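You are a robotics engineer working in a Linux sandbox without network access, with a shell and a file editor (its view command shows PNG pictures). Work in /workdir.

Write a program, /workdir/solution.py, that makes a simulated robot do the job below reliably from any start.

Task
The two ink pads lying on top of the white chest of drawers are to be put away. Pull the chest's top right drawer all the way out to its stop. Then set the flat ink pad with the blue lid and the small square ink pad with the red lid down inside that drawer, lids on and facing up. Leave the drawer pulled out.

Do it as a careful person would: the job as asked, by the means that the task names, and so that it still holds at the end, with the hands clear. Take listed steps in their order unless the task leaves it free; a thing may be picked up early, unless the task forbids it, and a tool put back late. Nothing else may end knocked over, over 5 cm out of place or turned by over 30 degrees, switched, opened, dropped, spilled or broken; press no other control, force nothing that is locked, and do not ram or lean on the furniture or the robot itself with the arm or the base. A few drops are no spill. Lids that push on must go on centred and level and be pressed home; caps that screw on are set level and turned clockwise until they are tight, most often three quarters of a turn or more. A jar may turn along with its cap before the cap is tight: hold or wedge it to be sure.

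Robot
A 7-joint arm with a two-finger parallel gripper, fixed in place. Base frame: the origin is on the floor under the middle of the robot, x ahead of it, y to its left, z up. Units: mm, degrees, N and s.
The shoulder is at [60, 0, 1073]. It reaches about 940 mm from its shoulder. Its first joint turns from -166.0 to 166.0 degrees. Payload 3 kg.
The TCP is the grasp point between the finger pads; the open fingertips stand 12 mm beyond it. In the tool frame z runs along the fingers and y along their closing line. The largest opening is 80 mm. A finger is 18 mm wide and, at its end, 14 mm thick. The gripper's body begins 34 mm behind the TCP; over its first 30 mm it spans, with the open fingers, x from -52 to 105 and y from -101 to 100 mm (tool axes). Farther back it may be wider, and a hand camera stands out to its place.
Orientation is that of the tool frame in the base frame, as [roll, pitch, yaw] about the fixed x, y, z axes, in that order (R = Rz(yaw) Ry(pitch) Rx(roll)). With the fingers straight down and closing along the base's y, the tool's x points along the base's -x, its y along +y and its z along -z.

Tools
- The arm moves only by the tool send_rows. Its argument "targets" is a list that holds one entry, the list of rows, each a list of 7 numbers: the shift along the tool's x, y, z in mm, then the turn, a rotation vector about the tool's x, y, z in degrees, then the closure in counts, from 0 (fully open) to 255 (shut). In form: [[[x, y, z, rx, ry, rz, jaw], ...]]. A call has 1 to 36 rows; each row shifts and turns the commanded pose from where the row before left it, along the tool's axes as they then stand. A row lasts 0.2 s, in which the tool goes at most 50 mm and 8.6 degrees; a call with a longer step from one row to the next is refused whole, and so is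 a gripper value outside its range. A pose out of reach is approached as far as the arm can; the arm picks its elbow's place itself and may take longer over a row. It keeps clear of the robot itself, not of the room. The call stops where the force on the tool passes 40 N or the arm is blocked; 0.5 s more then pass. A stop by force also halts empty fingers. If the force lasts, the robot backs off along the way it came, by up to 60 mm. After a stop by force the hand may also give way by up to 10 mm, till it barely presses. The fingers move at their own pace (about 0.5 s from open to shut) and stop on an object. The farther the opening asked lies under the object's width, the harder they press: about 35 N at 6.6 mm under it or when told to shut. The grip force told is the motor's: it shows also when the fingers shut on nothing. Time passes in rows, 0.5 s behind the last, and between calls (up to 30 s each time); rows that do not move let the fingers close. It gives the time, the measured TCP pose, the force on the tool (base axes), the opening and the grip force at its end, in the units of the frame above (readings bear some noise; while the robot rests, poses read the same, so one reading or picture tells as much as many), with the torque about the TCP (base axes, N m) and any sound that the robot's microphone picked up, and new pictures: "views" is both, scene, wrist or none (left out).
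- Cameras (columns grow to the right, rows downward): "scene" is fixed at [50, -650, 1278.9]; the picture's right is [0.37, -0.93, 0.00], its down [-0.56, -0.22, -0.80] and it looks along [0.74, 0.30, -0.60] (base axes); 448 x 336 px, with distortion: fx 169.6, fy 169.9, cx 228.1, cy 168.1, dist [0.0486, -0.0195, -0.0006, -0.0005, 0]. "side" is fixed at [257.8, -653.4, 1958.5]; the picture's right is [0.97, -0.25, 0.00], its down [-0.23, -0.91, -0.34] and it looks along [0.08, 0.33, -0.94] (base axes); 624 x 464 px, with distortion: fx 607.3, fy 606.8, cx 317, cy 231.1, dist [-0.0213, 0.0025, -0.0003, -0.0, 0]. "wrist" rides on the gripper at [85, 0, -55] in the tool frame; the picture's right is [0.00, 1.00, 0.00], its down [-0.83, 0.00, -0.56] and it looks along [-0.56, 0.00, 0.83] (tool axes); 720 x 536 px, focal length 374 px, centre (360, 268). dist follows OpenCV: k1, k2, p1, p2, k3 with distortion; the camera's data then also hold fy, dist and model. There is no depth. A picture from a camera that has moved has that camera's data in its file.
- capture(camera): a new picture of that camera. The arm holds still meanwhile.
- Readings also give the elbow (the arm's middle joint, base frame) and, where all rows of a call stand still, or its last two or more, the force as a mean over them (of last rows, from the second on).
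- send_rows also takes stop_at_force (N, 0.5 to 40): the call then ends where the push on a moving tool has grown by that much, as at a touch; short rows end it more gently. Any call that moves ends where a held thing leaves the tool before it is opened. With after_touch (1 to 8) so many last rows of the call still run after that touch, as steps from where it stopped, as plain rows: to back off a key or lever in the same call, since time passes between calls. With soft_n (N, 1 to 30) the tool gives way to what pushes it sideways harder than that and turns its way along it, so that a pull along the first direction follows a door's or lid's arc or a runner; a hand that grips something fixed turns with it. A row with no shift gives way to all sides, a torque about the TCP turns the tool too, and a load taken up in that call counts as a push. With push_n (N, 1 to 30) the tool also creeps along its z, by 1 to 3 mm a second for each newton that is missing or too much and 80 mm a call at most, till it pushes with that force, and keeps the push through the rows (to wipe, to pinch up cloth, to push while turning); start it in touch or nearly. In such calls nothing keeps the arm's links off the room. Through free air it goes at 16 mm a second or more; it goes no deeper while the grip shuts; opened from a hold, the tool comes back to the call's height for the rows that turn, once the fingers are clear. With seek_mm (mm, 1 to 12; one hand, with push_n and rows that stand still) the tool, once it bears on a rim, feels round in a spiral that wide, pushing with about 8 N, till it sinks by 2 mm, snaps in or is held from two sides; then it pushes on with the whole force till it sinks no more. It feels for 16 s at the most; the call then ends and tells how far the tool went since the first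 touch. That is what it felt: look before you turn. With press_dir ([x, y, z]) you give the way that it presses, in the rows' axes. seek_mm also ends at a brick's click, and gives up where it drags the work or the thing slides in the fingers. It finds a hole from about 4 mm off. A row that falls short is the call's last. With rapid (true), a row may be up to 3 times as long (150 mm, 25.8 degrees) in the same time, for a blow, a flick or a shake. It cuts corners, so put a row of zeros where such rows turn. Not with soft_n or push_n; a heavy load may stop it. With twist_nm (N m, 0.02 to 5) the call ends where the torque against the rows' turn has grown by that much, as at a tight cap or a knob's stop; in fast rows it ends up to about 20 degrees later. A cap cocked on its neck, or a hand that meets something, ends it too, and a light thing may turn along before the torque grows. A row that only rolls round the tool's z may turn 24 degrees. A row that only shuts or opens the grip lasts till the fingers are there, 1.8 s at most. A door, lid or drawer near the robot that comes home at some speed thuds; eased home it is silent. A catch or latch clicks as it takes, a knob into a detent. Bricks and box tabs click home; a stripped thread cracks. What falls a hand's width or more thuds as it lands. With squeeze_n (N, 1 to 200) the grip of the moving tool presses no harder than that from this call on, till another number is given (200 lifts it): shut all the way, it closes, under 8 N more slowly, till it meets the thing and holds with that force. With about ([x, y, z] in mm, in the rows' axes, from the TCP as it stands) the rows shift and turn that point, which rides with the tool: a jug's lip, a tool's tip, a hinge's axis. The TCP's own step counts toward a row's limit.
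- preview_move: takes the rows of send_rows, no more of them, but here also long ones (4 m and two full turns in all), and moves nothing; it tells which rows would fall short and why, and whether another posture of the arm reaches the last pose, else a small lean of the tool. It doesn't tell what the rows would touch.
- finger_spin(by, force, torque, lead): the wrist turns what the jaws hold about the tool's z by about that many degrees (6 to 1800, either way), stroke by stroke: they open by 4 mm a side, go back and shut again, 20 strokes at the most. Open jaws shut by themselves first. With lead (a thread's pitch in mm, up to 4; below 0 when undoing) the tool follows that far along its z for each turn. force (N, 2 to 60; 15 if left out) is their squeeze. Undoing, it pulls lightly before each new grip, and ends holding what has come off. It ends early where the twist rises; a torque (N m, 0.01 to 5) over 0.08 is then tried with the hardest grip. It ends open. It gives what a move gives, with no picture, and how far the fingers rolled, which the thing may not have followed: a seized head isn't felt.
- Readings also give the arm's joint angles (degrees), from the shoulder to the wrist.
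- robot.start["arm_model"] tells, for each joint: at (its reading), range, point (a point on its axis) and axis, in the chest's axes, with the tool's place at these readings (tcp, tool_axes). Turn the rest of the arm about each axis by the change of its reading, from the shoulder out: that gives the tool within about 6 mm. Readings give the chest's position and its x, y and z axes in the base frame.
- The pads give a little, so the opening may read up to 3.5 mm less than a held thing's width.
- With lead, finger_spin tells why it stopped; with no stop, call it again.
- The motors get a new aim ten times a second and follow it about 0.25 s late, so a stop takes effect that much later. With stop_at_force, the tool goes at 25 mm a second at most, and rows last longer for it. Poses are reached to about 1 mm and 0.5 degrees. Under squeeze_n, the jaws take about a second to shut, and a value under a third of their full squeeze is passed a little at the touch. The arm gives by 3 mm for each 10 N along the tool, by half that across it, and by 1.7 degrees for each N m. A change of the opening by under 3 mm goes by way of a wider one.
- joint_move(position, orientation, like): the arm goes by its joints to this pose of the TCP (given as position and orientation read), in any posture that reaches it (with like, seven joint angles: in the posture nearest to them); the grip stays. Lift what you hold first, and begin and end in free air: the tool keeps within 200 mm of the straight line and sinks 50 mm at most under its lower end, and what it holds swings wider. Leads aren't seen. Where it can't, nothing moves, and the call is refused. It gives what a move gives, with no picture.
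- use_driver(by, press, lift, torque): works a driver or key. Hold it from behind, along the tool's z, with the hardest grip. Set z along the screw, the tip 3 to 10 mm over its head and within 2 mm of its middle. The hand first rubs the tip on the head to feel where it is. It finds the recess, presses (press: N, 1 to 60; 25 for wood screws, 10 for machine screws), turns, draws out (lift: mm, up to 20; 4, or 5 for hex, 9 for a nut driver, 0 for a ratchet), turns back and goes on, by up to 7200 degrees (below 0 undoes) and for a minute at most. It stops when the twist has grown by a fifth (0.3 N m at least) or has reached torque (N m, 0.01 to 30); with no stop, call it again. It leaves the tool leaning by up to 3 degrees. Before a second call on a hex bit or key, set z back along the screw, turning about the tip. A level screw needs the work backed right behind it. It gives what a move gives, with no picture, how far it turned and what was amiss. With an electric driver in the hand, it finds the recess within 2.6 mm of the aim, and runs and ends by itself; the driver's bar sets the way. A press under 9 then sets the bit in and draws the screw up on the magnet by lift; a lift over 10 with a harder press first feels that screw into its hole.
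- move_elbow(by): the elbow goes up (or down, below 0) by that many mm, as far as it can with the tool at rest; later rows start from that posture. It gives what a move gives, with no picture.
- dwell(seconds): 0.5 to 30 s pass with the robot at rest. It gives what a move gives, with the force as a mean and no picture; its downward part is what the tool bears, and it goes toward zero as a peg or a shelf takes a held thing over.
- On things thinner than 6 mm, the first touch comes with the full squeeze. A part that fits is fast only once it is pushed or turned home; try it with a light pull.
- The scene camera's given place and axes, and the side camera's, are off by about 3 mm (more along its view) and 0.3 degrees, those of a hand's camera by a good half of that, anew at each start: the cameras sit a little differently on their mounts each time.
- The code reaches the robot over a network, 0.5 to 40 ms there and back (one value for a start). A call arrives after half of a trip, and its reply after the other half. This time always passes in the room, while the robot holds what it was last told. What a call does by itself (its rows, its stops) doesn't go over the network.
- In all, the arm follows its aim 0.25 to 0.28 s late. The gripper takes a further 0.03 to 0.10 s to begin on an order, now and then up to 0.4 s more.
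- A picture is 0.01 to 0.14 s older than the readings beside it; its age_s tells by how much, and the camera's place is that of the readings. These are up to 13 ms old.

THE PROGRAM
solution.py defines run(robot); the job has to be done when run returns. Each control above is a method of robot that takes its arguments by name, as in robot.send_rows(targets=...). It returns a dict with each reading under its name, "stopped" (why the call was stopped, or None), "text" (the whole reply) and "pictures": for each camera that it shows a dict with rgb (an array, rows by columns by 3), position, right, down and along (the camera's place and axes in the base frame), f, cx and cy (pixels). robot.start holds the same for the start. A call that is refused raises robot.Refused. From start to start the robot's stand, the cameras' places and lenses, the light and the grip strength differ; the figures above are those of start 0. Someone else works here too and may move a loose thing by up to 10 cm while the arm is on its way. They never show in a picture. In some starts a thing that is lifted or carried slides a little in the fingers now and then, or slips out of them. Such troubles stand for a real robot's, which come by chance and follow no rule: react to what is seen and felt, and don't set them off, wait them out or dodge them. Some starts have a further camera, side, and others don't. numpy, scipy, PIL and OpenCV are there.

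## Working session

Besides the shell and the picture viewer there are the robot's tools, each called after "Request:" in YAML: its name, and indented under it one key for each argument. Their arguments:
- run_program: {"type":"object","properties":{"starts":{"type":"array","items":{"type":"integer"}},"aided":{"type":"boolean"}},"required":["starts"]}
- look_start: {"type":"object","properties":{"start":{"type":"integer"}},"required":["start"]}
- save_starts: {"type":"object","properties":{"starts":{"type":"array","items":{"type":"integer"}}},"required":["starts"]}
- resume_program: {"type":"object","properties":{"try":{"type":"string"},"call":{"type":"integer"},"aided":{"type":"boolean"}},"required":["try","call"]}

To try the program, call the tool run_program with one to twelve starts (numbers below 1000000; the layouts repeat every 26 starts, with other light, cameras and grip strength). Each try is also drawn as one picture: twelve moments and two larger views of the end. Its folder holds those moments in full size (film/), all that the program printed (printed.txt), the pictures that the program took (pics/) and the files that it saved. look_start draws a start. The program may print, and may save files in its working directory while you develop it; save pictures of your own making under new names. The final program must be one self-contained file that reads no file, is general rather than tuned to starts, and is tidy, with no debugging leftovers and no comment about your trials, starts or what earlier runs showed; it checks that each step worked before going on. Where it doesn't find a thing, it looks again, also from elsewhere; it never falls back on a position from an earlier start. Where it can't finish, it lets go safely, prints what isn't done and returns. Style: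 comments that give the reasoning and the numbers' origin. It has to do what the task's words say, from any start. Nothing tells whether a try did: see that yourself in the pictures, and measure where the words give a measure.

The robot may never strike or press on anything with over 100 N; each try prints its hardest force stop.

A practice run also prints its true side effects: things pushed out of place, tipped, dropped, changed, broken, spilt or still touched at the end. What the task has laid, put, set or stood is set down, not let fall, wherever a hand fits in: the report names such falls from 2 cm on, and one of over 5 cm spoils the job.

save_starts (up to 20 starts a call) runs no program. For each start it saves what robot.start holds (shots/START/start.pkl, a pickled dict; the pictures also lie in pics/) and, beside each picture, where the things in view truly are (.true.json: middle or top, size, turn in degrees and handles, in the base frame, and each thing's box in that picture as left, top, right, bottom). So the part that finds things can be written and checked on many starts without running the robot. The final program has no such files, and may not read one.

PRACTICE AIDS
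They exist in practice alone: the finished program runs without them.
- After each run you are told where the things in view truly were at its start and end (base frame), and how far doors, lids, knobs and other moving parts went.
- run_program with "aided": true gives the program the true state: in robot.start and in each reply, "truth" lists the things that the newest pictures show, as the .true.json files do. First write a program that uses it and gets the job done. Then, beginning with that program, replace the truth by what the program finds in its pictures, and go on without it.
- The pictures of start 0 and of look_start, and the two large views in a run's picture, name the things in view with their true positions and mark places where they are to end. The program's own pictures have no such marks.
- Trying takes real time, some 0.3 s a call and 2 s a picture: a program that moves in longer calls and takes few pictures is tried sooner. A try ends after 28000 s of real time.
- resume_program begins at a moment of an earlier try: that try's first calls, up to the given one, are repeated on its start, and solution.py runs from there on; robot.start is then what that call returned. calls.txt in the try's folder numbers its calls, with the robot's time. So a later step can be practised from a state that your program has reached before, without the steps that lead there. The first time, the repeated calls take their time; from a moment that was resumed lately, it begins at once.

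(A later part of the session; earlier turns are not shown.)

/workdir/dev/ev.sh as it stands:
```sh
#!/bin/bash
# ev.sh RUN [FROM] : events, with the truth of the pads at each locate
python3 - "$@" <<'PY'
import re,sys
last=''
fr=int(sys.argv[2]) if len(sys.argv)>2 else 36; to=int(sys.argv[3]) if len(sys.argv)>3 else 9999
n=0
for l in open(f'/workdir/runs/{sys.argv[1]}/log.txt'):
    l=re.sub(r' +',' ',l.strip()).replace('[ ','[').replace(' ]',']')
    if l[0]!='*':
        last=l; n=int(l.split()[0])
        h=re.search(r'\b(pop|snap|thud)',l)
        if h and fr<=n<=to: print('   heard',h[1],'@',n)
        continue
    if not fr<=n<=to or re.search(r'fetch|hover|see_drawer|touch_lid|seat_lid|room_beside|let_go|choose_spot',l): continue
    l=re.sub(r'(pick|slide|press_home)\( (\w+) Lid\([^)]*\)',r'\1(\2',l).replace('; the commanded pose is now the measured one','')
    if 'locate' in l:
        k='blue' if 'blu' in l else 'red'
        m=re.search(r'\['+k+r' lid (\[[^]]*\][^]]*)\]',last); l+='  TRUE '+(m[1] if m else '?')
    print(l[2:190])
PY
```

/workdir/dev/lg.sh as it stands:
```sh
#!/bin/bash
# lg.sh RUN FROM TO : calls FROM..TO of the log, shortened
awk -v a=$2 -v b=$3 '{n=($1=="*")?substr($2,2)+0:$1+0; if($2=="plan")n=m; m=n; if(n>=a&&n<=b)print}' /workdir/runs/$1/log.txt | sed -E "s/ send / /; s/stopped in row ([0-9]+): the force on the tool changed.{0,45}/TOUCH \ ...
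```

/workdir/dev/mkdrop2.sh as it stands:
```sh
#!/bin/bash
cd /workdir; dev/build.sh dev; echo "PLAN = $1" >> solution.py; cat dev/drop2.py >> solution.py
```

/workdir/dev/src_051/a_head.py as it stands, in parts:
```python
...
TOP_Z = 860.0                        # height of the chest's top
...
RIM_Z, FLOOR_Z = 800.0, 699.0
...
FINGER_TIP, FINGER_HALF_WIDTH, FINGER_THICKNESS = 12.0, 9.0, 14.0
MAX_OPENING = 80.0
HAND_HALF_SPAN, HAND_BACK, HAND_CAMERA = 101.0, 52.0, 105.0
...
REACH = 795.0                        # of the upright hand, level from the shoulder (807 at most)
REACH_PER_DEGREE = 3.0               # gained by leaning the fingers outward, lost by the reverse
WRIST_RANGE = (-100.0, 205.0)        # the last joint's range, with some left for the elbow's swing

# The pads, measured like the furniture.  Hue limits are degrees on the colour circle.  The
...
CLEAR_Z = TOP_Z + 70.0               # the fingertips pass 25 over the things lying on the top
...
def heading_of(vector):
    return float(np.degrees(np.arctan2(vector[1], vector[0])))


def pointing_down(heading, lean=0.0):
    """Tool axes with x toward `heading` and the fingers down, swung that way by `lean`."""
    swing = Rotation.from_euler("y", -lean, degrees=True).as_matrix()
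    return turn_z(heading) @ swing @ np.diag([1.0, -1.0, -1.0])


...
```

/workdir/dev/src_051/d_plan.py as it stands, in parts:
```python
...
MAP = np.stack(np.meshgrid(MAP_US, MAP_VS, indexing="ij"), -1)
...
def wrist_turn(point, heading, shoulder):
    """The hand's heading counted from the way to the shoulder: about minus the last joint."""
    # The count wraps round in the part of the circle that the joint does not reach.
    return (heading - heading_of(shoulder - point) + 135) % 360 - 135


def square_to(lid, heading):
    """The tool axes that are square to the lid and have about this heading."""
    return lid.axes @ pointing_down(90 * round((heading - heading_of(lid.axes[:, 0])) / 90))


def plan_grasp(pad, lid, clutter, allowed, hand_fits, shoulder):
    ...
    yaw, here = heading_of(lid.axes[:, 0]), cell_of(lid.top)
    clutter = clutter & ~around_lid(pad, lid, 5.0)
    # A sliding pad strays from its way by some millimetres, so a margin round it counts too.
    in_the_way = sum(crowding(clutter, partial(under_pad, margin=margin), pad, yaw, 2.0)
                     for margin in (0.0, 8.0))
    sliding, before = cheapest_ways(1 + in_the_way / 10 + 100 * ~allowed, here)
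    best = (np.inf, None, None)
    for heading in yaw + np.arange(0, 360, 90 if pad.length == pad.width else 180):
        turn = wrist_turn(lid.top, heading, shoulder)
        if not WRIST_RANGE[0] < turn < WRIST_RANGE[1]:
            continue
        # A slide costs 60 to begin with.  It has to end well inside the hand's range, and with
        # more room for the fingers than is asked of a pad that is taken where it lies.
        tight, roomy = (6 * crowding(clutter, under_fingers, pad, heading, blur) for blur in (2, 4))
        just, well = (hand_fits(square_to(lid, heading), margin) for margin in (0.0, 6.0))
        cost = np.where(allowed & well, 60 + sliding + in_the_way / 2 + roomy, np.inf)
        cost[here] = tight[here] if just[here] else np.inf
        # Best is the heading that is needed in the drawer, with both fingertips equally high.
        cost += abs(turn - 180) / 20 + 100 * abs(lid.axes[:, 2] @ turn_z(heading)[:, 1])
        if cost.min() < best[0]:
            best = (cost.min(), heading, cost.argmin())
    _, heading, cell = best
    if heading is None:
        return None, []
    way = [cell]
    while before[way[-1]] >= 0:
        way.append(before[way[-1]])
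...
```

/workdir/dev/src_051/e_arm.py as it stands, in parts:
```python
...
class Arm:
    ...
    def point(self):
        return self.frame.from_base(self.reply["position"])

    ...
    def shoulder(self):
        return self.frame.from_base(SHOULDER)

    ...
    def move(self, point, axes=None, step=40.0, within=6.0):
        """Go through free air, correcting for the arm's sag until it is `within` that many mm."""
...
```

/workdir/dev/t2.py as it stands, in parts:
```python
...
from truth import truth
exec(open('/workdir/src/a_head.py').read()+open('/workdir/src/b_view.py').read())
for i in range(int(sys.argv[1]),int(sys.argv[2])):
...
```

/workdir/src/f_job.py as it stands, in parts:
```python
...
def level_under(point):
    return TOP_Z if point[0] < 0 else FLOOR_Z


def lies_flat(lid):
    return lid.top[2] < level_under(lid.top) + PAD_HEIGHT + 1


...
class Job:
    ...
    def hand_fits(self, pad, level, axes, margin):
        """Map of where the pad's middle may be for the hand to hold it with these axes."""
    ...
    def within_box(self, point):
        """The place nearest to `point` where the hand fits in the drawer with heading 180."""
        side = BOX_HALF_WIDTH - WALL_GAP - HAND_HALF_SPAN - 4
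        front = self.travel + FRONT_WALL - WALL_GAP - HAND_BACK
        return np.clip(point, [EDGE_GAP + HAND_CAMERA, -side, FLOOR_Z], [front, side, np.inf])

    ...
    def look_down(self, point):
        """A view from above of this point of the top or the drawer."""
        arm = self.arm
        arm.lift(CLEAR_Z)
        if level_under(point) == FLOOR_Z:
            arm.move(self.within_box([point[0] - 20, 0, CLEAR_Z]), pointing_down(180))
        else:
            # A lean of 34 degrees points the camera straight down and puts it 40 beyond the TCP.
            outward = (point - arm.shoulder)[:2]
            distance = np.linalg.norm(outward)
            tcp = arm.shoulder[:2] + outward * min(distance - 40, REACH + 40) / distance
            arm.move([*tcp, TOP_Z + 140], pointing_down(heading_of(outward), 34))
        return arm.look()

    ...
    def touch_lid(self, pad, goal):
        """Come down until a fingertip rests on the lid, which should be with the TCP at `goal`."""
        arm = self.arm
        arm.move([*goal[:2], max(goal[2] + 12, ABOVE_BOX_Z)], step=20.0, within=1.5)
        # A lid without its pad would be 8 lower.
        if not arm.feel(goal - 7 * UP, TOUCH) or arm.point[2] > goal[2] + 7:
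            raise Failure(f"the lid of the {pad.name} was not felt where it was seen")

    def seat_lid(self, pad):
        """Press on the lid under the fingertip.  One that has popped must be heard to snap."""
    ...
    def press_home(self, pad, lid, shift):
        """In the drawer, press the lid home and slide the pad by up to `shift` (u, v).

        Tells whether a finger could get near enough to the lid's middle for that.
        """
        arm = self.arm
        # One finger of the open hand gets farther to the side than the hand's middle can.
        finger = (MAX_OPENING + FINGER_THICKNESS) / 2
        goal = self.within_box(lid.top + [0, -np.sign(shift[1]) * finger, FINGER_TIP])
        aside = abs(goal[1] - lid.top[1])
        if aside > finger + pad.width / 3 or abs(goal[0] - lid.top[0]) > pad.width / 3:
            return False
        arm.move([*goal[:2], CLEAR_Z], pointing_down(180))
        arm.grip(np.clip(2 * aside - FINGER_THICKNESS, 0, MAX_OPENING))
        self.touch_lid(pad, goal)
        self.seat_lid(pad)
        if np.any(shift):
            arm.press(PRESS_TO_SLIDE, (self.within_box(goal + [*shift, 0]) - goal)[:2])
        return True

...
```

```bash
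cd /workdir && cp -r src dev/src_053 && python3 - <<'E'
import re
def sub(f,a,b):
    s=open(f).read(); assert s.count(a)==1,(f,a,s.count(a)); open(f,'w').write(s.replace(a,b))
sub('src/a_head.py','''WRIST_RANGE = (-100.0, 205.0)        # the last joint's range, with some left for the elbow's swing
''','''WRIST_RANGE = (-100.0, 210.0)        # what the last joint gives, with the elbow upright
''')
sub('src/a_head.py','''    return float(np.degrees(np.arctan2(vector[1], vector[0])))
''','''    return np.degrees(np.arctan2(vector[..., 1], vector[..., 0]))
''')
sub('src/d_plan.py','''        turn = wrist_turn(lid.top, heading, shoulder)
        if not WRIST_RANGE[0] < turn < WRIST_RANGE[1]:
            continue
''','''        turn = wrist_turn(MAP, heading, shoulder[:2])
        spare = np.minimum(turn - WRIST_RANGE[0], WRIST_RANGE[1] - turn)
''')
sub('src/d_plan.py','''        just, well = (hand_fits(square_to(lid, heading), margin) for margin in (0.0, 6.0))
''','''        just, well = (hand_fits(square_to(lid, heading), mm) & (spare > degrees)
                      for mm, degrees in ((0.0, 0.0), (6.0, 3.0)))
''')
sub('src/d_plan.py','''abs(turn - 180) / 20''','''abs(turn[here] - 180) / 20''')
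sub('src/f_job.py','''        if level_under(point) == FLOOR_Z:
            arm.move(self.within_box([point[0] - 20, 0, CLEAR_Z]), pointing_down(180))
        else:
            # A lean of 34 degrees points the camera straight down and puts it 40 beyond the TCP.
            outward = (point - arm.shoulder)[:2]
            distance = np.linalg.norm(outward)
            tcp = arm.shoulder[:2] + outward * min(distance - 40, REACH + 40) / distance
            arm.move([*tcp, TOP_Z + 140], pointing_down(heading_of(outward), 34))
''','''        if level_under(point) == TOP_Z:
            # A lean of 34 degrees points the camera straight down and puts it 40 beyond the TCP.
            outward = (point - arm.shoulder)[:2]
            distance = np.linalg.norm(outward)
            tcp = arm.shoulder[:2] + outward * min(distance - 40, REACH + 40) / distance
            arm.move([*tcp, TOP_Z + 140], pointing_down(heading_of(outward), 34))
        elif point[0] < HAND_CAMERA:         # from behind, the top would be in the camera's way
            arm.move([point[0] + 20, 0, CLEAR_Z], pointing_down(0))
        else:
            arm.move(self.within_box([point[0] - 20, 0, CLEAR_Z]), pointing_down(180))
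''')
sub('src/f_job.py','''        # One finger of the open hand gets farther to the side than the hand's middle can.
        finger = (MAX_OPENING + FINGER_THICKNESS) / 2
        goal = self.within_box(lid.top + [0, -np.sign(shift[1]) * finger, FINGER_TIP])
''','''        # One finger of the open hand gets farther to the side than the hand's middle can.  The
        # hand opens only as far as that needs, or the other finger may drag something along.
        finger, end = (MAX_OPENING + FINGER_THICKNESS) / 2, lid.top + [*shift, 0]
        beyond = np.clip((end - self.within_box(end))[1], -finger, finger)
        goal = self.within_box(lid.top + [0, -beyond, FINGER_TIP])
''')
sub('src/f_job.py','''        self.touch_lid(pad, goal)
        self.seat_lid(pad)
        if np.any(shift):
''','''        self.touch_lid(pad, goal)
        if lies_flat(lid) or arm.lid_loose:  # under a propped pad, pressing pops other lids
            self.seat_lid(pad)
        if np.any(shift):
''')
E
grep -n "heading_of(" src/*.py | grep -v "def " ; dev/mkdrop2.sh "['box']"
```

```text
src/d_plan.py:25:    return under_pad(MAP - lid.top[:2], pad, heading_of(lid.axes[:, 0]), margin)
src/d_plan.py:75:    return (heading - heading_of(shoulder - point) + 135) % 360 - 135
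src/d_plan.py:80:    return lid.axes @ pointing_down(90 * round((heading - heading_of(lid.axes[:, 0])) / 90))
src/d_plan.py:90:    yaw, here = heading_of(lid.axes[:, 0]), cell_of(lid.top)
src/e_arm.py:55:        headings = [heading_of(shoulder - p) + wrist_turn(p, heading_of(a[:, 0]), shoulder)
src/e_arm.py:129:        like = [heading_of(position - SHOULDER), 0, 0, joints[3], 0, *joints[5:]]
src/f_job.py:53:        headings = [heading_of(arm.point - search_chest(views).to_base(middle))]
src/f_job.py:54:        headings += [heading_of(SHOULDER - arm.point) + turn for turn in (-60, 0, 60, 130, 190)]
src/f_job.py:228:        yaw = heading_of(lid.axes[:, 0])
src/f_job.py:260:            arm.move([*tcp, TOP_Z + 140], pointing_down(heading_of(outward), 34))
src/f_job.py:330:        axes = pointing_down(heading_of(outward), lean)
src/f_job.py:398:            upright = pointing_down(heading_of(arm.axes[:, 0]))
src/f_job.py:402:        elif abs(heading_of(-arm.axes[:, 0])) > 5:
1277 solution.py
```

Request:
run_program:
  starts: [8,4,12,6,10,5,11,14]
  aided: true

```text
start 8: the program ran to its end; ended at 450 s after 257 calls; force stops 0; side effects: none; picture: runs/054_start8/film.png
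truly, at the start (base frame, mm): top right craft chest drawer middle [490.0, -680.0, 735.0], slid to 0.0 (shut 0.0, open 343.0); blue ink pad middle [681.0, -341.0, 867.0], turned -135.0 degrees; red ink cube middle [488.0, -530.0, 867.0], turned -135.0 degrees; kitchen scale tare button middle [352.0, -690.0, 879.0], slid to -0.0 (shut 0.0, open 2.0); red ink cube lid middle [488.0, -530.0, 874.0], turned -135.0 degrees; gift box lid middle [46.0, -767.0, 816.0], turned -129.0 degrees
truly, at the end (base frame, mm): top right craft chest drawer middle [248.0, -437.0, 735.0], slid to 342.7 (shut 0.0, open 343.0); blue ink pad middle [263.0, -351.0, 707.0], turned -44.0 degrees; top right craft chest drawer inside top [288.0, -477.0, 699.0], turned -135.0 degrees; red ink cube lid middle [208.0, -432.0, 713.0], turned -45.0 degrees; blue ink pad lid middle [263.0, -351.0, 713.0], turned -44.0 degrees; kitchen scale tare button middle [352.0, -690.0, 879.0], slid to -0.0 (shut 0.0, open 2.0); pink ink pad lid middle [340.0, -401.0, 713.0], turned -134.0 degrees; orange ink pad lid middle [215.0, -535.0, 713.0], turned -135.0 degrees; pink ink pad middle [339.0, -402.0, 707.0], turned -134.0 degrees; orange ink pad middle [215.0, -535.0, 707.0], turned -135.0 degrees; purple ink pad lid middle [306.0, -580.0, 713.0], turned -132.0 degrees; brown ink pad lid middle [392.0, -494.0, 713.0], turned -135.0 degrees; purple ink pad middle [306.0, -580.0, 707.0], turned -132.0 degrees; brown ink pad middle [392.0, -494.0, 707.0], turned -135.0 degrees; kitchen scale middle [453.0, -707.0, 869.0], turned -132.0 degrees; bundle of envelopes middle [629.0, -516.0, 867.0], turned -131.0 degrees
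truly, parts that move: top right craft chest drawer slides from 0 (shut) to 343 (open) mm: 0 at the start, 0 to 343 on the way, 342.7 at the end; kitchen scale tare button slides from 0 (shut) to 2 (open) mm: -0 at the start, -0 to -0 on the way, -0 at the end; second right craft chest drawer slides from 0 (shut) to 343 (open) mm: 0 at the start, 0 to 0 on the way, 0 at the end; stamp press lid turns from 0 (shut) to 178 (open) degrees: -0 at the start, -0 to -0 on the way, -0 at the end; top left craft chest drawer slides from 0 (shut) to 343 (open) mm: 0 at the start, 0 to 0 on the way, 0 at the end; third right craft chest drawer slides from 0 (shut) to 343 (open) mm: 0 at the start, 0 to 0 on the way, 0 at the end; second left craft chest drawer slides from 0 (shut) to 343 (open) mm: 0 at the start, 0 to 0 on the way, 0 at the end
forced drop row 4 of 8 [207.2 -26.  796.5]
Trying again: a move was stopped: forced drop.
The lid of the blue ink pad was not heard to snap home.
Trying again: a finger met something beside the blue ink pad.
Trying again: a finger met something beside the blue ink pad.
The lid of the blue ink pad was not heard to snap home.
The lid of the blue ink pad was not heard to snap home.
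forced drop row 5 of 7 [218.7  25.4 782.8]
Trying again: a move was stopped: forced drop.
The lid of the blue ink pad was not heard to snap home.
Not done: putting the blue ink pad away.

start 4: the program ran to its end; ended at 287 s after 154 calls; force stops 0; side effects: none; picture: runs/054_start4/film.png
truly, at the start (base frame, mm): top right craft chest drawer middle [490.0, -680.0, 735.0], slid to 0.0 (shut 0.0, open 343.0); blue ink pad middle [681.0, -341.0, 867.0], turned -135.0 degrees; red ink cube middle [488.0, -530.0, 867.0], turned -135.0 degrees; red ink cube lid middle [488.0, -530.0, 874.0], turned -135.0 degrees; blue ink pad lid middle [681.0, -341.0, 874.0], turned -135.0 degrees; bundle of envelopes middle [629.0, -516.0, 867.0], turned -131.0 degrees; kitchen scale tare button middle [352.0, -690.0, 879.0], slid to -0.0 (shut 0.0, open 2.0)
truly, at the end (base frame, mm): top right craft chest drawer middle [248.0, -437.0, 735.0], slid to 343.0 (shut 0.0, open 343.0); blue ink pad middle [260.0, -349.0, 707.0], turned -45.0 degrees; top right craft chest drawer inside top [288.0, -477.0, 699.0], turned -135.0 degrees; red ink cube middle [206.0, -430.0, 707.0], turned -135.0 degrees; red ink cube lid middle [206.0, -430.0, 713.0], turned -135.0 degrees; blue ink pad lid middle [260.0, -349.0, 713.0], turned -45.0 degrees; orange ink pad lid middle [235.0, -510.0, 713.0], turned -138.0 degrees; pink ink pad lid middle [321.0, -423.0, 713.0], turned -132.0 degrees; kitchen scale tare button middle [352.0, -690.0, 879.0], slid to -0.0 (shut 0.0, open 2.0); orange ink pad middle [235.0, -510.0, 707.0], turned -138.0 degrees; pink ink pad middle [321.0, -423.0, 707.0], turned -132.0 degrees; purple ink pad lid middle [306.0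, -580.0, 713.0], turned -132.0 degrees; brown ink pad lid middle [392.0, -493.0, 713.0], turned -135.0 degrees; purple ink pad middle [306.0, -580.0, 707.0], turned -132.0 degrees; brown ink pad middle [392.0, -493.0, 707.0], turned -135.0 degrees; kitchen scale middle [453.0, -707.0, 869.0], turned -132.0 degrees
truly, parts that move: top right craft chest drawer slides from 0 (shut) to 343 (open) mm: 0 at the start, 0 to 343 on the way, 343 at the end; kitchen scale tare button slides from 0 (shut) to 2 (open) mm: -0 at the start, -0 to -0 on the way, -0 at the end; second right craft chest drawer slides from 0 (shut) to 343 (open) mm: 0 at the start, 0 to 0 on the way, 0 at the end; stamp press lid turns from 0 (shut) to 178 (open) degrees: -0 at the start, -0 to -0 on the way, -0 at the end; top left craft chest drawer slides from 0 (shut) to 343 (open) mm: 0 at the start, 0 to 0 on the way, 0 at the end; third right craft chest drawer slides from 0 (shut) to 343 (open) mm: 0 at the start, 0 to 0 on the way, 0 at the end; spray bottle trigger turns from 0 (shut) to 20 (open) degrees: -0 at the start, -0 to -0 on the way, -0 at the end; second left craft chest drawer slides from 0 (shut) to 343 (open) mm: 0 at the start, 0 to 0 on the way, 0 at the end
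forced drop row 3 of 8 [186.  -24.4 813.9]
Trying again: a move was stopped: forced drop.
forced drop row 4 of 8 [210.9  24.2 794.7]
Trying again: a move was stopped: forced drop.
Both ink pads lie in the drawer, and the drawer is out at its stop.

start 12: the program ran to its end; ended at 283 s after 160 calls; force stops 0; side effects: none; picture: runs/054_start12/film.png
truly, at the start (base frame, mm): top right craft chest drawer middle [490.0, -680.0, 735.0], slid to 0.0 (shut 0.0, open 343.0); blue ink pad middle [681.0, -341.0, 867.0], turned -135.0 degrees; red ink cube middle [488.0, -530.0, 867.0], turned -135.0 degrees; red ink cube lid middle [488.0, -530.0, 874.0], turned -135.0 degrees
truly, at the end (base frame, mm): top right craft chest drawer middle [248.0, -437.0, 735.0], slid to 342.9 (shut 0.0, open 343.0); blue ink pad middle [262.0, -348.0, 707.0], turned -45.0 degrees; top right craft chest drawer inside top [288.0, -477.0, 699.0], turned -135.0 degrees; red ink cube lid middle [205.0, -430.0, 713.0], turned -136.0 degrees; blue ink pad lid middle [262.0, -348.0, 713.0], turned -45.0 degrees; orange ink pad lid middle [235.0, -509.0, 713.0], turned -138.0 degrees; pink ink pad lid middle [321.0, -423.0, 713.0], turned -132.0 degrees; kitchen scale tare button middle [352.0, -690.0, 879.0], slid to -0.0 (shut 0.0, open 2.0); orange ink pad middle [235.0, -509.0, 707.0], turned -138.0 degrees; pink ink pad middle [321.0, -423.0, 707.0], turned -132.0 degrees; purple ink pad lid middle [306.0, -580.0, 713.0], turned -132.0 degrees; brown ink pad lid middle [392.0, -493.0, 713.0], turned -135.0 degrees; purple ink pad middle [306.0, -580.0, 707.0], turned -132.0 degrees; brown ink pad middle [392.0, -493.0, 707.0], turned -135.0 degrees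; kitchen scale middle [453.0, -707.0, 869.0], turned -132.0 degrees
truly, parts that move: top right craft chest drawer slides from 0 (shut) to 343 (open) mm: 0 at the start, 0 to 343 on the way, 342.9 at the end; kitchen scale tare button slides from 0 (shut) to 2 (open) mm: -0 at the start, -0 to -0 on the way, -0 at the end; second right craft chest drawer slides from 0 (shut) to 343 (open) mm: 0 at the start, 0 to 0 on the way, 0 at the end; stamp press lid turns from 0 (shut) to 178 (open) degrees: -0 at the start, -0 to -0 on the way, -0 at the end; top left craft chest drawer slides from 0 (shut) to 343 (open) mm: 0 at the start, 0 to 0 on the way, 0 at the end; third right craft chest drawer slides from 0 (shut) to 343 (open) mm: 0 at the start, 0 to 0 on the way, 0 at the end; spray bottle trigger turns from 0 (shut) to 20 (open) degrees: -0 at the start, -0 to -0 on the way, -0 at the end; second left craft chest drawer slides from 0 (shut) to 343 (open) mm: 0 at the start, 0 to 0 on the way, 0 at the end
forced drop row 3 of 8 [186.7 -23.9 812.8]
Trying again: a move was stopped: forced drop.
forced drop row 3 of 7 [192.2  23.5 798.9]
Trying again: a move was stopped: forced drop.
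Both ink pads lie in the drawer, and the drawer is out at its stop.

start 6: the program ran to its end; ended at 274 s after 150 calls; force stops 0; side effects: ink red tipped; ink red was dropped, not set down; picture: runs/054_start6/film.png
truly, at the start (base frame, mm): top right craft chest drawer middle [827.0, -84.0, 735.0], slid to 0.0 (shut 0.0, open 343.0); blue ink pad middle [722.0, 290.0, 867.0], turned -90.0 degrees; red ink cube middle [720.0, 20.0, 867.0], turned -90.0 degrees; kitchen scale tare button middle [737.0, -189.0, 879.0], slid to -0.0 (shut 0.0, open 2.0)
truly, at the end (base frame, mm): top right craft chest drawer middle [484.0, -84.0, 735.0], slid to 343.0 (shut 0.0, open 343.0); blue ink pad middle [432.0, -14.0, 707.0], turned -1.0 degrees; top right craft chest drawer inside top [541.0, -84.0, 699.0], turned -90.0 degrees; red ink cube middle [425.0, -112.0, 711.0], turned -84.0 degrees; blue ink pad lid middle [432.0, -14.0, 713.0], turned -1.0 degrees; pink ink pad lid middle [526.0, -22.0, 713.0], turned -87.0 degrees; orange ink pad lid middle [526.0, -144.0, 713.0], turned -93.0 degrees; kitchen scale tare button middle [737.0, -189.0, 879.0], slid to -0.0 (shut 0.0, open 2.0); red ink cube lid middle [425.0, -112.0, 705.0], turned -84.0 degrees; pink ink pad middle [526.0, -22.0, 707.0], turned -87.0 degrees; orange ink pad middle [526.0, -144.0, 707.0], turned -93.0 degrees; brown ink pad lid middle [626.0, -22.0, 713.0], turned -90.0 degrees; purple ink pad lid middle [626.0, -144.0, 713.0], turned -87.0 degrees; brown ink pad middle [626.0, -22.0, 707.0], turned -90.0 degrees; purple ink pad middle [626.0, -144.0, 707.0], turned -87.0 degrees; kitchen scale middle [820.0, -130.0, 869.0], turned -87.0 degrees
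truly, parts that move: top right craft chest drawer slides from 0 (shut) to 343 (open) mm: 0 at the start, 0 to 343 on the way, 343 at the end; kitchen scale tare button slides from 0 (shut) to 2 (open) mm: -0 at the start, -0 to -0 on the way, -0 at the end; second right craft chest drawer slides from 0 (shut) to 343 (open) mm: 0 at the start, 0 to 0 on the way, 0 at the end; stamp press lid turns from 0 (shut) to 178 (open) degrees: -0 at the start, -0 to -0 on the way, -0 at the end; top left craft chest drawer slides from 0 (shut) to 343 (open) mm: 0 at the start, 0 to 0 on the way, 0 at the end; third right craft chest drawer slides from 0 (shut) to 343 (open) mm: 0 at the start, 0 to 0 on the way, 0 at the end; second left craft chest drawer slides from 0 (shut) to 343 (open) mm: 0 at the start, 0 to 0 on the way, 0 at the end
forced drop row 3 of 8 [184.5 -22.1 814. ]
Trying again: a move was stopped: forced drop.
forced drop row 5 of 8 [235.4  21.8 783.1]
Trying again: a move was stopped: forced drop.
Going on without it: the red ink pad was not found lying lid up.
Going on without it: the red ink pad was not found lying lid up.
Not done: putting the red ink pad away.

start 10: the program ran to its end; ended at 274 s after 157 calls; force stops 0; side effects: ink red was dropped, not set down; picture: runs/054_start10/film.png
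truly, at the start (base frame, mm): top right craft chest drawer middle [827.0, -84.0, 735.0], slid to 0.0 (shut 0.0, open 343.0); blue ink pad middle [722.0, 290.0, 867.0], turned -90.0 degrees; red ink cube middle [720.0, 20.0, 867.0], turned -90.0 degrees; gift box lid middle [575.0, -460.0, 816.0], turned -84.0 degrees; kitchen scale tare button middle [737.0, -189.0, 879.0], slid to -0.0 (shut 0.0, open 2.0); gift box middle [575.0, -460.0, 800.0], turned -84.0 degrees
truly, at the end (base frame, mm): top right craft chest drawer middle [484.0, -84.0, 735.0], slid to 343.0 (shut 0.0, open 343.0); blue ink pad middle [429.0, -12.0, 707.0], turned -180.0 degrees; top right craft chest drawer inside top [541.0, -84.0, 699.0], turned -90.0 degrees; red ink cube middle [605.0, -108.0, 726.0], turned -91.0 degrees; blue ink pad lid middle [429.0, -12.0, 713.0], turned -180.0 degrees; pink ink pad lid middle [526.0, -22.0, 713.0], turned -87.0 degrees; orange ink pad lid middle [526.0, -144.0, 713.0], turned -93.0 degrees; red ink cube lid middle [605.0, -108.0, 733.0], turned -91.0 degrees; kitchen scale tare button middle [737.0, -189.0, 879.0], slid to -0.0 (shut 0.0, open 2.0); pink ink pad middle [526.0, -22.0, 707.0], turned -87.0 degrees; orange ink pad middle [526.0, -144.0, 707.0], turned -93.0 degrees; brown ink pad lid middle [626.0, -22.0, 713.0], turned -90.0 degrees; purple ink pad lid middle [626.0, -144.0, 713.0], turned -87.0 degrees; brown ink pad middle [626.0, -22.0, 707.0], turned -90.0 degrees; purple ink pad middle [626.0, -144.0, 707.0], turned -87.0 degrees; kitchen scale middle [820.0, -130.0, 869.0], turned -87.0 degrees
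truly, parts that move: top right craft chest drawer slides from 0 (shut) to 343 (open) mm: 0 at the start, 0 to 343 on the way, 343 at the end; kitchen scale tare button slides from 0 (shut) to 2 (open) mm: -0 at the start, -0 to -0 on the way, -0 at the end; second right craft chest drawer slides from 0 (shut) to 343 (open) mm: 0 at the start, 0 to 0 on the way, 0 at the end; stamp press lid turns from 0 (shut) to 178 (open) degrees: -0 at the start, -0 to -0 on the way, -0 at the end; top left craft chest drawer slides from 0 (shut) to 343 (open) mm: 0 at the start, 0 to 0 on the way, 0 at the end; third right craft chest drawer slides from 0 (shut) to 343 (open) mm: 0 at the start, 0 to 0 on the way, 0 at the end; second left craft chest drawer slides from 0 (shut) to 343 (open) mm: 0 at the start, 0 to 0 on the way, 0 at the end
forced drop row 2 of 8 [162.8 -22.3 831.9]
Trying again: a move was stopped: forced drop.
Trying again: the lid of the red ink pad came loose in the grip.
forced drop row 4 of 5 [ 59.2  22.2 914.8]
Trying again: a move was stopped: forced drop.
Going on without it: the hand cannot get at the red ink pad.
Going on without it: the hand cannot get at the red ink pad.
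Not done: putting the red ink pad away.

start 5: the program ran to its end; ended at 349 s after 187 calls; force stops 0; side effects: ink red tipped; ink red was dropped, not set down; picture: runs/054_start5/film.png
truly, at the start (base frame, mm): top right craft chest drawer middle [715.0, 596.0, 735.0], slid to 0.0 (shut 0.0, open 343.0)
truly, at the end (base frame, mm): top right craft chest drawer middle [472.0, 354.0, 735.0], slid to 343.0 (shut 0.0, open 343.0); blue ink pad middle [383.0, 367.0, 707.0], turned 45.0 degrees; top right craft chest drawer inside top [513.0, 394.0, 699.0], turned -45.0 degrees; red ink cube middle [594.0, 357.0, 718.0], turned -50.0 degrees; blue ink pad lid middle [383.0, 367.0, 713.0], turned 45.0 degrees; orange ink pad lid middle [544.0, 341.0, 713.0], turned -48.0 degrees; pink ink pad lid middle [471.0, 427.0, 713.0], turned -41.0 degrees; kitchen scale tare button middle [726.0, 458.0, 879.0], slid to -0.0 (shut 0.0, open 2.0); orange ink pad middle [544.0, 341.0, 707.0], turned -48.0 degrees; pink ink pad middle [471.0, 427.0, 707.0], turned -41.0 degrees; red ink cube lid middle [589.0, 353.0, 718.0], turned -50.0 degrees; purple ink pad lid middle [616.0, 412.0, 713.0], turned -42.0 degrees; brown ink pad lid middle [529.0, 498.0, 713.0], turned -45.0 degrees; purple ink pad middle [616.0, 412.0, 707.0], turned -42.0 degrees; brown ink pad middle [529.0, 498.0, 707.0], turned -45.0 degrees; kitchen scale middle [742.0, 559.0, 869.0], turned -42.0 degrees
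truly, parts that move: top right craft chest drawer slides from 0 (shut) to 343 (open) mm: 0 at the start, 0 to 343 on the way, 343 at the end; kitchen scale tare button slides from 0 (shut) to 2 (open) mm: -0 at the start, -0 to -0 on the way, -0 at the end; second right craft chest drawer slides from 0 (shut) to 343 (open) mm: 0 at the start, 0 to 0 on the way, 0 at the end; stamp press lid turns from 0 (shut) to 178 (open) degrees: -0 at the start, -0 to -0 on the way, -0 at the end; top left craft chest drawer slides from 0 (shut) to 343 (open) mm: 0 at the start, 0 to 0 on the way, 0 at the end; third right craft chest drawer slides from 0 (shut) to 343 (open) mm: 0 at the start, 0 to 0 on the way, 0 at the end; second left craft chest drawer slides from 0 (shut) to 343 (open) mm: 0 at the start, 0 to 0 on the way, 0 at the end
forced drop row 5 of 8 [231.4 -25.4 781.6]
Trying again: a move was stopped: forced drop.
Trying again: a move was stopped: stopped in row 2: the held thing left the tool; the commanded pose is now the measured one.
forced drop row 1 of 7 [150.3  22.6 838.2]
Trying again: a move was stopped: forced drop.
Going on without it: the red ink pad was not found lying lid up.
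Going on without it: the red ink pad was not found lying lid up.
Not done: putting the red ink pad away.

start 11: the program ran to its end; ended at 249 s after 136 calls; force stops 0; side effects: ink red was dropped, not set down; picture: runs/054_start11/film.png
truly, at the start (base frame, mm): top right craft chest drawer middle [680.0, 561.0, 735.0], slid to 0.0 (shut 0.0, open 343.0); blue ink pad middle [341.0, 752.0, 867.0], turned -45.0 degrees; red ink cube middle [530.0, 559.0, 867.0], turned -45.0 degrees
truly, at the end (base frame, mm): top right craft chest drawer middle [437.0, 318.0, 735.0], slid to 343.0 (shut 0.0, open 343.0); blue ink pad middle [348.0, 332.0, 707.0], turned 45.0 degrees; top right craft chest drawer inside top [477.0, 359.0, 699.0], turned -45.0 degrees; red ink cube middle [542.0, 381.0, 726.0], turned -46.0 degrees; blue ink pad lid middle [348.0, 332.0, 713.0], turned 45.0 degrees; orange ink pad lid middle [509.0, 306.0, 713.0], turned -48.0 degrees; pink ink pad lid middle [423.0, 392.0, 713.0], turned -42.0 degrees; red ink cube lid middle [542.0, 381.0, 733.0], turned -46.0 degrees; kitchen scale tare button middle [690.0, 423.0, 879.0], slid to -0.0 (shut 0.0, open 2.0); orange ink pad middle [509.0, 306.0, 707.0], turned -48.0 degrees; pink ink pad middle [423.0, 392.0, 707.0], turned -42.0 degrees; purple ink pad lid middle [580.0, 376.0, 713.0], turned -42.0 degrees; brown ink pad lid middle [494.0, 462.0, 713.0], turned -45.0 degrees; purple ink pad middle [580.0, 376.0, 707.0], turned -42.0 degrees; brown ink pad middle [494.0, 462.0, 707.0], turned -45.0 degrees; kitchen scale middle [707.0, 523.0, 869.0], turned -42.0 degrees
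truly, parts that move: top right craft chest drawer slides from 0 (shut) to 343 (open) mm: 0 at the start, 0 to 343 on the way, 343 at the end; kitchen scale tare button slides from 0 (shut) to 2 (open) mm: -0 at the start, -0 to -0 on the way, -0 at the end; second right craft chest drawer slides from 0 (shut) to 343 (open) mm: 0 at the start, 0 to 0 on the way, 0 at the end; stamp press lid turns from 0 (shut) to 178 (open) degrees: -0 at the start, -0 to -0 on the way, -0 at the end; top left craft chest drawer slides from 0 (shut) to 343 (open) mm: 0 at the start, 0 to 0 on the way, 0 at the end; third right craft chest drawer slides from 0 (shut) to 343 (open) mm: 0 at the start, 0 to 0 on the way, 0 at the end; second left craft chest drawer slides from 0 (shut) to 343 (open) mm: 0 at the start, 0 to 0 on the way, 0 at the end
forced drop row 4 of 8 [207.2 -22.2 796.5]
Trying again: a move was stopped: forced drop.
forced drop row 0 of 8 [120.8  25.  863.5]
Trying again: a move was stopped: forced drop.
Going on without it: the hand cannot get at the red ink pad.
Going on without it: the hand cannot get at the red ink pad.
Not done: putting the red ink pad away.

start 14: the program ran to its end; ended at 407 s after 223 calls; force stops 0; side effects: ink blue was dropped, not set down; blue ink pad was let fall 8 cm into its place; picture: runs/054_start14/film.png
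truly, at the start (base frame, mm): top right craft chest drawer middle [750.0, 561.0, 735.0], slid to 0.0 (shut 0.0, open 343.0); blue ink pad middle [411.0, 752.0, 867.0], turned -45.0 degrees; red ink cube middle [601.0, 559.0, 867.0], turned -45.0 degrees
truly, at the end (base frame, mm): top right craft chest drawer middle [508.0, 319.0, 735.0], slid to 342.8 (shut 0.0, open 343.0); blue ink pad middle [421.0, 332.0, 707.0], turned 45.0 degrees; top right craft chest drawer inside top [548.0, 359.0, 699.0], turned -45.0 degrees; red ink cube middle [486.0, 259.0, 707.0], turned -136.0 degrees; red ink cube lid middle [486.0, 259.0, 713.0], turned -135.0 degrees; blue ink pad lid middle [421.0, 332.0, 713.0], turned 45.0 degrees; orange ink pad lid middle [581.0, 307.0, 713.0], turned -48.0 degrees; pink ink pad lid middle [496.0, 397.0, 713.0], turned -42.0 degrees; kitchen scale tare button middle [761.0, 423.0, 879.0], slid to -0.0 (shut 0.0, open 2.0); orange ink pad middle [581.0, 307.0, 707.0], turned -48.0 degrees; pink ink pad middle [496.0, 397.0, 707.0], turned -42.0 degrees; brown ink pad lid middle [564.0, 463.0, 713.0], turned -45.0 degrees; purple ink pad lid middle [650.0, 376.0, 713.0], turned -42.0 degrees; brown ink pad middle [564.0, 463.0, 707.0], turned -45.0 degrees; purple ink pad middle [650.0, 376.0, 707.0], turned -42.0 degrees; kitchen scale middle [778.0, 524.0, 869.0], turned -42.0 degrees
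truly, parts that move: top right craft chest drawer slides from 0 (shut) to 343 (open) mm: 0 at the start, 0 to 343 on the way, 342.8 at the end; kitchen scale tare button slides from 0 (shut) to 2 (open) mm: -0 at the start, -0 to -0 on the way, -0 at the end; second right craft chest drawer slides from 0 (shut) to 343 (open) mm: 0 at the start, 0 to 0 on the way, 0 at the end; stamp press lid turns from 0 (shut) to 178 (open) degrees: -0 at the start, -0 to -0 on the way, -0 at the end; top left craft chest drawer slides from 0 (shut) to 343 (open) mm: 0 at the start, 0 to 0 on the way, 0 at the end; third right craft chest drawer slides from 0 (shut) to 343 (open) mm: 0 at the start, 0 to 0 on the way, 0 at the end; second left craft chest drawer slides from 0 (shut) to 343 (open) mm: 0 at the start, 0 to 0 on the way, 0 at the end
forced drop row 6 of 8 [226.7 -24.5 780.6]
Trying again: a move was stopped: forced drop.
forced drop row 3 of 7 [188.7  25.7 799.8]
Trying again: a move was stopped: forced drop.
Trying again: the red ink pad slipped from the fingers.
Trying again: the lid of the red ink pad came loose in the grip.
Both ink pads lie in the drawer, and the drawer is out at its stop.
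```

```bash
cd /workdir && dev/ev.sh 054_start14 45 100; dev/lg.sh 054_start14 56 66; echo; dev/ev.sh 054_start8 45 180
```

```text
@48 slide(blu ([-52. -380.] [-38. -380.] [-26. -368.] [-24. -348.])) -> None
@53 locate( blu) -> (Lid([-24.4 -348. 880.],90.2,tilt 0.0) )  TRUE [-25. -348.1 874.] y90 t0
plan -> (90.2 ())
@63 pick(blu 90.2) -> None
@65 slippage( blu) -> [-0.8 2.]
@69 carry( blu [236. -24.]) !! a move was stopped: forced drop
@73 locate( blu) -> (Lid([235. -39.8 719.],14.8,tilt 0.0) )  TRUE [234.2 -39. 713.] y-165 t0
plan -> (194.8 ([232. -14.]))
@79 press_home(blu [-3. 25.8]) -> True
@83 locate( blu) -> (Lid([232. -14. 719.],14.6,tilt 0.0) )  TRUE [231.2 -13.5 713.] y-165 t0
plan -> (194.6 ())
@95 pick(blu 194.6) -> None
@97 slippage( blu) -> [-0. 0.6]
56 13 t110.2 p[ -25.3 -340.2 924.9] F[-0.1, 0.9, 0.0] op 80.0 q[ 50 61 27 49 -24 74 -64] e[ 416 -156 1163]
57 1 look t111.0 p[ -25.4 -339.6 924.6] F[0.7, -0.6, -0.4] op 80.0 q[ 50 60 27 50 -24 74 -64] e[ 415 -156 1166]
* @57 hover( blu Lid([ -24.4 -348. 880. ],90.2,tilt 0.0) [-0. 8. 0.] ) -> Lid([ -25. -348.3 880. ],90.1,tilt 0.0)
58 1 t112.1 p[ -25.3 -339.7 924.6] F[0.3, -0.9, -1.1] op 80.0 q[ 50 60 27 50 -24 74 -64] e[ 415 -156 1166]
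59 2 t113.0 p[ -23.8 -341.6 900.7] F[-0.3, 0.0, 0.3] op 80.0 q[ 50 62 26 52 -24 71 -63] e[ 413 -156 1160]
60 1 t113.8 p[ -25.4 -339.8 899.5] F[0.6, 0.4, -0.3] op 80.0 q[ 50 62 26 51 -24 72 -63] e[ 415 -158 1157]
61 16 {'stop_at_force': 3.0} t117.5 p[ -24.7 -339.7 872.4] F[1.0, 1.1, 0.4] op 80.0 q[ 50 64 26 52 -25 69 -63] e[ 414 -156 1150] TOUCH 16 blue [ -25. -348.1 867. ] y90 t0]
62 1 t118.3 p[ -24.7 -339.9 874.5] F[-0.1, -0.7, 0.8] op 80.0 q[ 50 63 26 52 -25 69 -63] e[ 413 -154 1150]
63 1 t119.8 p[ -25. -339.3 874.6] F[1.2, -0.2, 0.2] op 67.4 q[ 50 63 26 52 -25 69 -63] e[ 413 -154 1150]
* @63 pick( blu Lid([ -24.4 -348. 880. ],90.2,tilt 0.0) 90.2) -> None
64 2 t120.7 p[ -24.5 -340.6 912.2] F[0.2, 0.2, -1.2] op 67.4 q[ 50 61 26 51 -24 73 -63] e[ 416 -157 1166]
65 1 look t121.5 p[ -24.5 -340.4 913.1] F[-0.4, -0.2, -0.1] op 67.4 q[ 50 61 26 51 -24 73 -63] e[ 416 -157 1166]
* @65 slippage( blu) -> [-0.8 2. ]
66 1 t122.4 p[ -42.6 -339.9 913.5] F[0.1, 0.2, -0.4] op 67.4 q[ 56 72 23 27 -22 82 -68] e[ 413 -185 1095]

@49 pick(blu 90.1) -> None
@51 slippage( blu) -> [0.5 0.4]
   heard thud @ 55
@55 carry( blu [236. -24.]) !! a move was stopped: forced drop
@60 locate( blu) -> (Lid([161.6 13.4 730.6],3.0,tilt 22.0) )  TRUE [160.9 10.4 724.] y-177 t21
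plan -> (183.0 ([162. -10.]))
   heard pop @ 64
@67 press_home(blu [0.4 -23.4]) -> True
   heard snap @ 68
@72 locate( blu) -> (Lid([161.2 -9.8 729.8],1.3,tilt 18.4) )  TRUE [159.5 -12.3 724.] y-178 t19
plan -> (181.3 ())
@83 pick(blu 181.3) !! a finger met something beside the blue ink pad
@88 locate( blu) -> (Lid([160.9 -9.5 730.9],1.4,tilt 19.1) )  TRUE [159.5 -12.3 724.] y-178 t19
plan -> (1.4 ([168. -6.]))
@94 press_home(blu [7.1 3.5]) -> True
@99 locate( blu) -> (Lid([168. -7.5 729.7],0.9,tilt 17.5) )  TRUE [165.8 -10.1 723.] y-179 t18
plan -> (0.9 ())
@110 pick(blu 0.9) !! a finger met something beside the blue ink pad
@114 locate( blu) -> (Lid([167.9 -7.6 729.5],1.0,tilt 17.5) )  TRUE [165.8 -10.1 723.] y-179 t18
plan -> (1.0 ([170. -4.]))
@119 press_home(blu [2.1 3.6]) -> True
@124 locate( blu) -> (Lid([168.8 -2.7 719.],1.0,tilt 0.0) )  TRUE [167.3 -3.1 713.] y-179 t0
plan -> (181.0 ([204. -2.]))
@132 press_home(blu [35.2 0.7]) -> True
@137 locate( blu) -> (Lid([202.7 -0.9 719.],0.9,tilt 0.0) )  TRUE [200.5 -1. 713.] y-179 t0
plan -> (180.9 ())
@150 pick(blu 180.9) -> None
@152 slippage( blu) -> [-1.4 1.1]
@154 slippage( blu) -> [-0.4 1.]
@156 carry( blu [236. -24.]) -> None
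@160 locate( blu) -> (Lid([236.1 -26.2 719.],0.2,tilt 0.0) )  TRUE [234.4 -26.5 713.] y180 t0
@168 press_home(blu (0.0 -50.0)) -> True
@173 locate( blu) -> (Lid([235.3 -72.4 719.],0.5,tilt 0.0) )  TRUE [233.6 -72.5 713.] y180 t0
@173 put_away( blu) -> True
@176 locate( red) -> (Lid([-54.6 -104.3 880.],89.7,tilt 0.0) )  TRUE [-54.9 -104.6 874.] y90 t0
plan -> (179.7 ())
```

```bash
cd /workdir && python3 - <<'E'
import re,glob,os
n=0
for f in sorted(glob.glob('runs/*/log.txt')):
    d=os.path.dirname(f)
    pr=open(d+'/printed.txt').read() if os.path.exists(d+'/printed.txt') else ''
    forced='forced' in pr
    L=[l for l in open(f) if l[0]!='*']
    for i,l in enumerate(L):
        if 'held thing left' in l:
            p=lambda s:re.search(r' p\[([^]]*)\]',s)[1].split() if re.search(r' p\[([^]]*)\]',s) else None
            op=re.search(r'op ([\d.]+)',L[i-2])
            print(d[5:],'F' if forced else ' ',l.split()[0],'op',op and op[1],p(L[i-1]),'->',p(l),re.search(r'row \d+',l)[0],'of',l.split()[2:3])
E
```

```text
009_start7   82 op 79.9 ['-28.2', '-197.3', '874.'] -> ['-28.5', '-197.', '915.2'] row 2 of ['2']
009_start7   125 op 53.8 ['-55.4', '-102.2', '873.5'] -> ['-55.4', '-102.2', '914.6'] row 2 of ['2']
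014_start5   118 op 37.6 ['-54.3', '24.2', '915.'] -> ['-54.8', '25.9', '915.9'] row 1 of ['10']
014_start8   47 op 80.1 ['-56.6', '-367.5', '873.4'] -> ['-56.', '-367.3', '913.9'] row 2 of ['2']
015_start18   52 op 67.6 ['-57.', '-368.2', '913.5'] -> ['-56.8', '-105.3', '913.6'] row 11 of ['12']
015_start23   61 op 79.6 ['-48.8', '-366.7', '873.4'] -> ['-49.3', '-366.9', '914.2'] row 2 of ['2']
015_start23   115 op 37.5 ['-54.1', '-104.7', '914.2'] -> ['-53.9', '24.2', '912.5'] row 5 of ['5']
016_start18   16 op 67.6 ['-47.9', '-245.7', '913.6'] -> ['-50.4', '-247.', '912.7'] row 1 of ['1']
040_start2   92 op 37.8 ['-45.5', '-101.7', '912.9'] -> ['-44.4', '22.7', '913.5'] row 5 of ['5']
040_start919   107 op 37.8 ['-46.9', '-101.3', '914.1'] -> ['-45.7', '22.7', '914.6'] row 5 of ['5']
041_start10 F 110 op 38.0 ['-55.4', '-102.5', '913.9'] -> ['-55.9', '-102.6', '913.9'] row 1 of ['1']
041_start11 F 61 op 67.9 ['-41.4', '-372.7', '913.9'] -> ['-41.1', '-372.5', '913.1'] row 1 of ['1']
041_start11 F 78 op 67.7 ['-42.9', '-363.', '913.7'] -> ['-43.', '-363.1', '912.8'] row 1 of ['1']
041_start11 F 117 op 67.3 ['106.3', '-21.4', '773.'] -> ['106.4', '-21.5', '773.1'] row 1 of ['1']
041_start11 F 133 op 79.5 ['109.4', '-21.7', '733.1'] -> ['109.9', '-21.8', '772.9'] row 2 of ['2']
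041_start11 F 177 op 67.6 ['228.7', '-23.4', '780.5'] -> ['228.9', '-23.2', '757.9'] row 10 of ['25']
041_start11 F 194 op 67.5 ['228.6', '-23.5', '753.1'] -> ['228.4', '-23.4', '753.1'] row 1 of ['1']
041_start11 F 247 op 37.8 ['-53.8', '-104.4', '913.4'] -> ['-53.8', '-104.4', '913.5'] row 1 of ['1']
041_start8 F 51 op 67.5 ['-47.1', '-367.6', '913.5'] -> ['-45.9', '-133.', '912.6'] row 10 of ['12']
046_start13 F 92 op 67.7 ['-25.', '-263.2', '913.8'] -> ['-24.9', '-263.5', '913.8'] row 1 of ['1']
046_start6 F 81 op 67.8 ['228.5', '-24.1', '779.6'] -> ['228.4', '-21.9', '759.6'] row 8 of ['25']
046_start6 F 167 op 37.8 ['222.6', '25.2', '864.2'] -> ['222.5', '22.5', '823.4'] row 3 of ['3']
047_start2205   108 op 37.7 ['-46.1', '-80.3', '913.9'] -> ['-17.9', '-49.4', '916.9'] row 3 of ['5']
047_start2609   62 op 80.0 ['-25.1', '-279.7', '873.2'] -> ['-24.4', '-280.', '914.'] row 2 of ['2']
047_start2609   80 op 67.9 ['-45.4', '-278.4', '913.5'] -> ['-46.4', '-147.5', '913.6'] row 10 of ['12']
047_start3119   75 op 67.6 ['-46.7', '-81.4', '910.6'] -> ['61.', '-23.1', '915.9'] row 5 of ['5']
050_start2811   108 op 37.6 ['216.9', '26.2', '778.9'] -> ['214.7', '24.5', '780.2'] row 1 of ['1']
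051_start4610   90 op 37.5 ['-54.2', '-104.6', '913.8'] -> ['-54.2', '-104.6', '913.6'] row 1 of ['1']
051_start5120   109 op 37.7 ['213.2', '23.2', '780.2'] -> ['214.2', '21.8', '740.3'] row 15 of ['25']
052_start1 F 285 op 38.1 ['-45.5', '-79.6', '913.'] -> ['-44.5', '-77.5', '912.2'] row 2 of ['5']
052_start2 F 49 op 79.8 ['-56.7', '-366.7', '873.8'] -> ['-55.7', '-368.3', '913.4'] row 2 of ['2']
052_start2 F 261 op 37.8 ['215.9', '24.', '779.6'] -> ['216.', '24.', '779.5'] row 1 of ['1']
053_start6 F 104 op 67.8 ['70.3', '-21.', '861.3'] -> ['134.5', '-23.5', '862.2'] row 11 of ['23']
053_start6 F 206 op 37.7 ['58.5', '22.4', '913.7'] -> ['58.1', '22.5', '913.5'] row 1 of ['7']
053_start8 F 110 op 37.6 ['232.8', '24.4', '780.5'] -> ['233.3', '24.4', '780.4'] row 1 of ['1']
054_start14 F 161 op 37.6 ['158.4', '22.', '775.9'] -> ['158.3', '21.9', '775.9'] row 1 of ['1']
054_start5 F 99 op 80.1 ['205.2', '-21.2', '725.'] -> ['204.5', '-20.7', '765.7'] row 2 of ['2']
```

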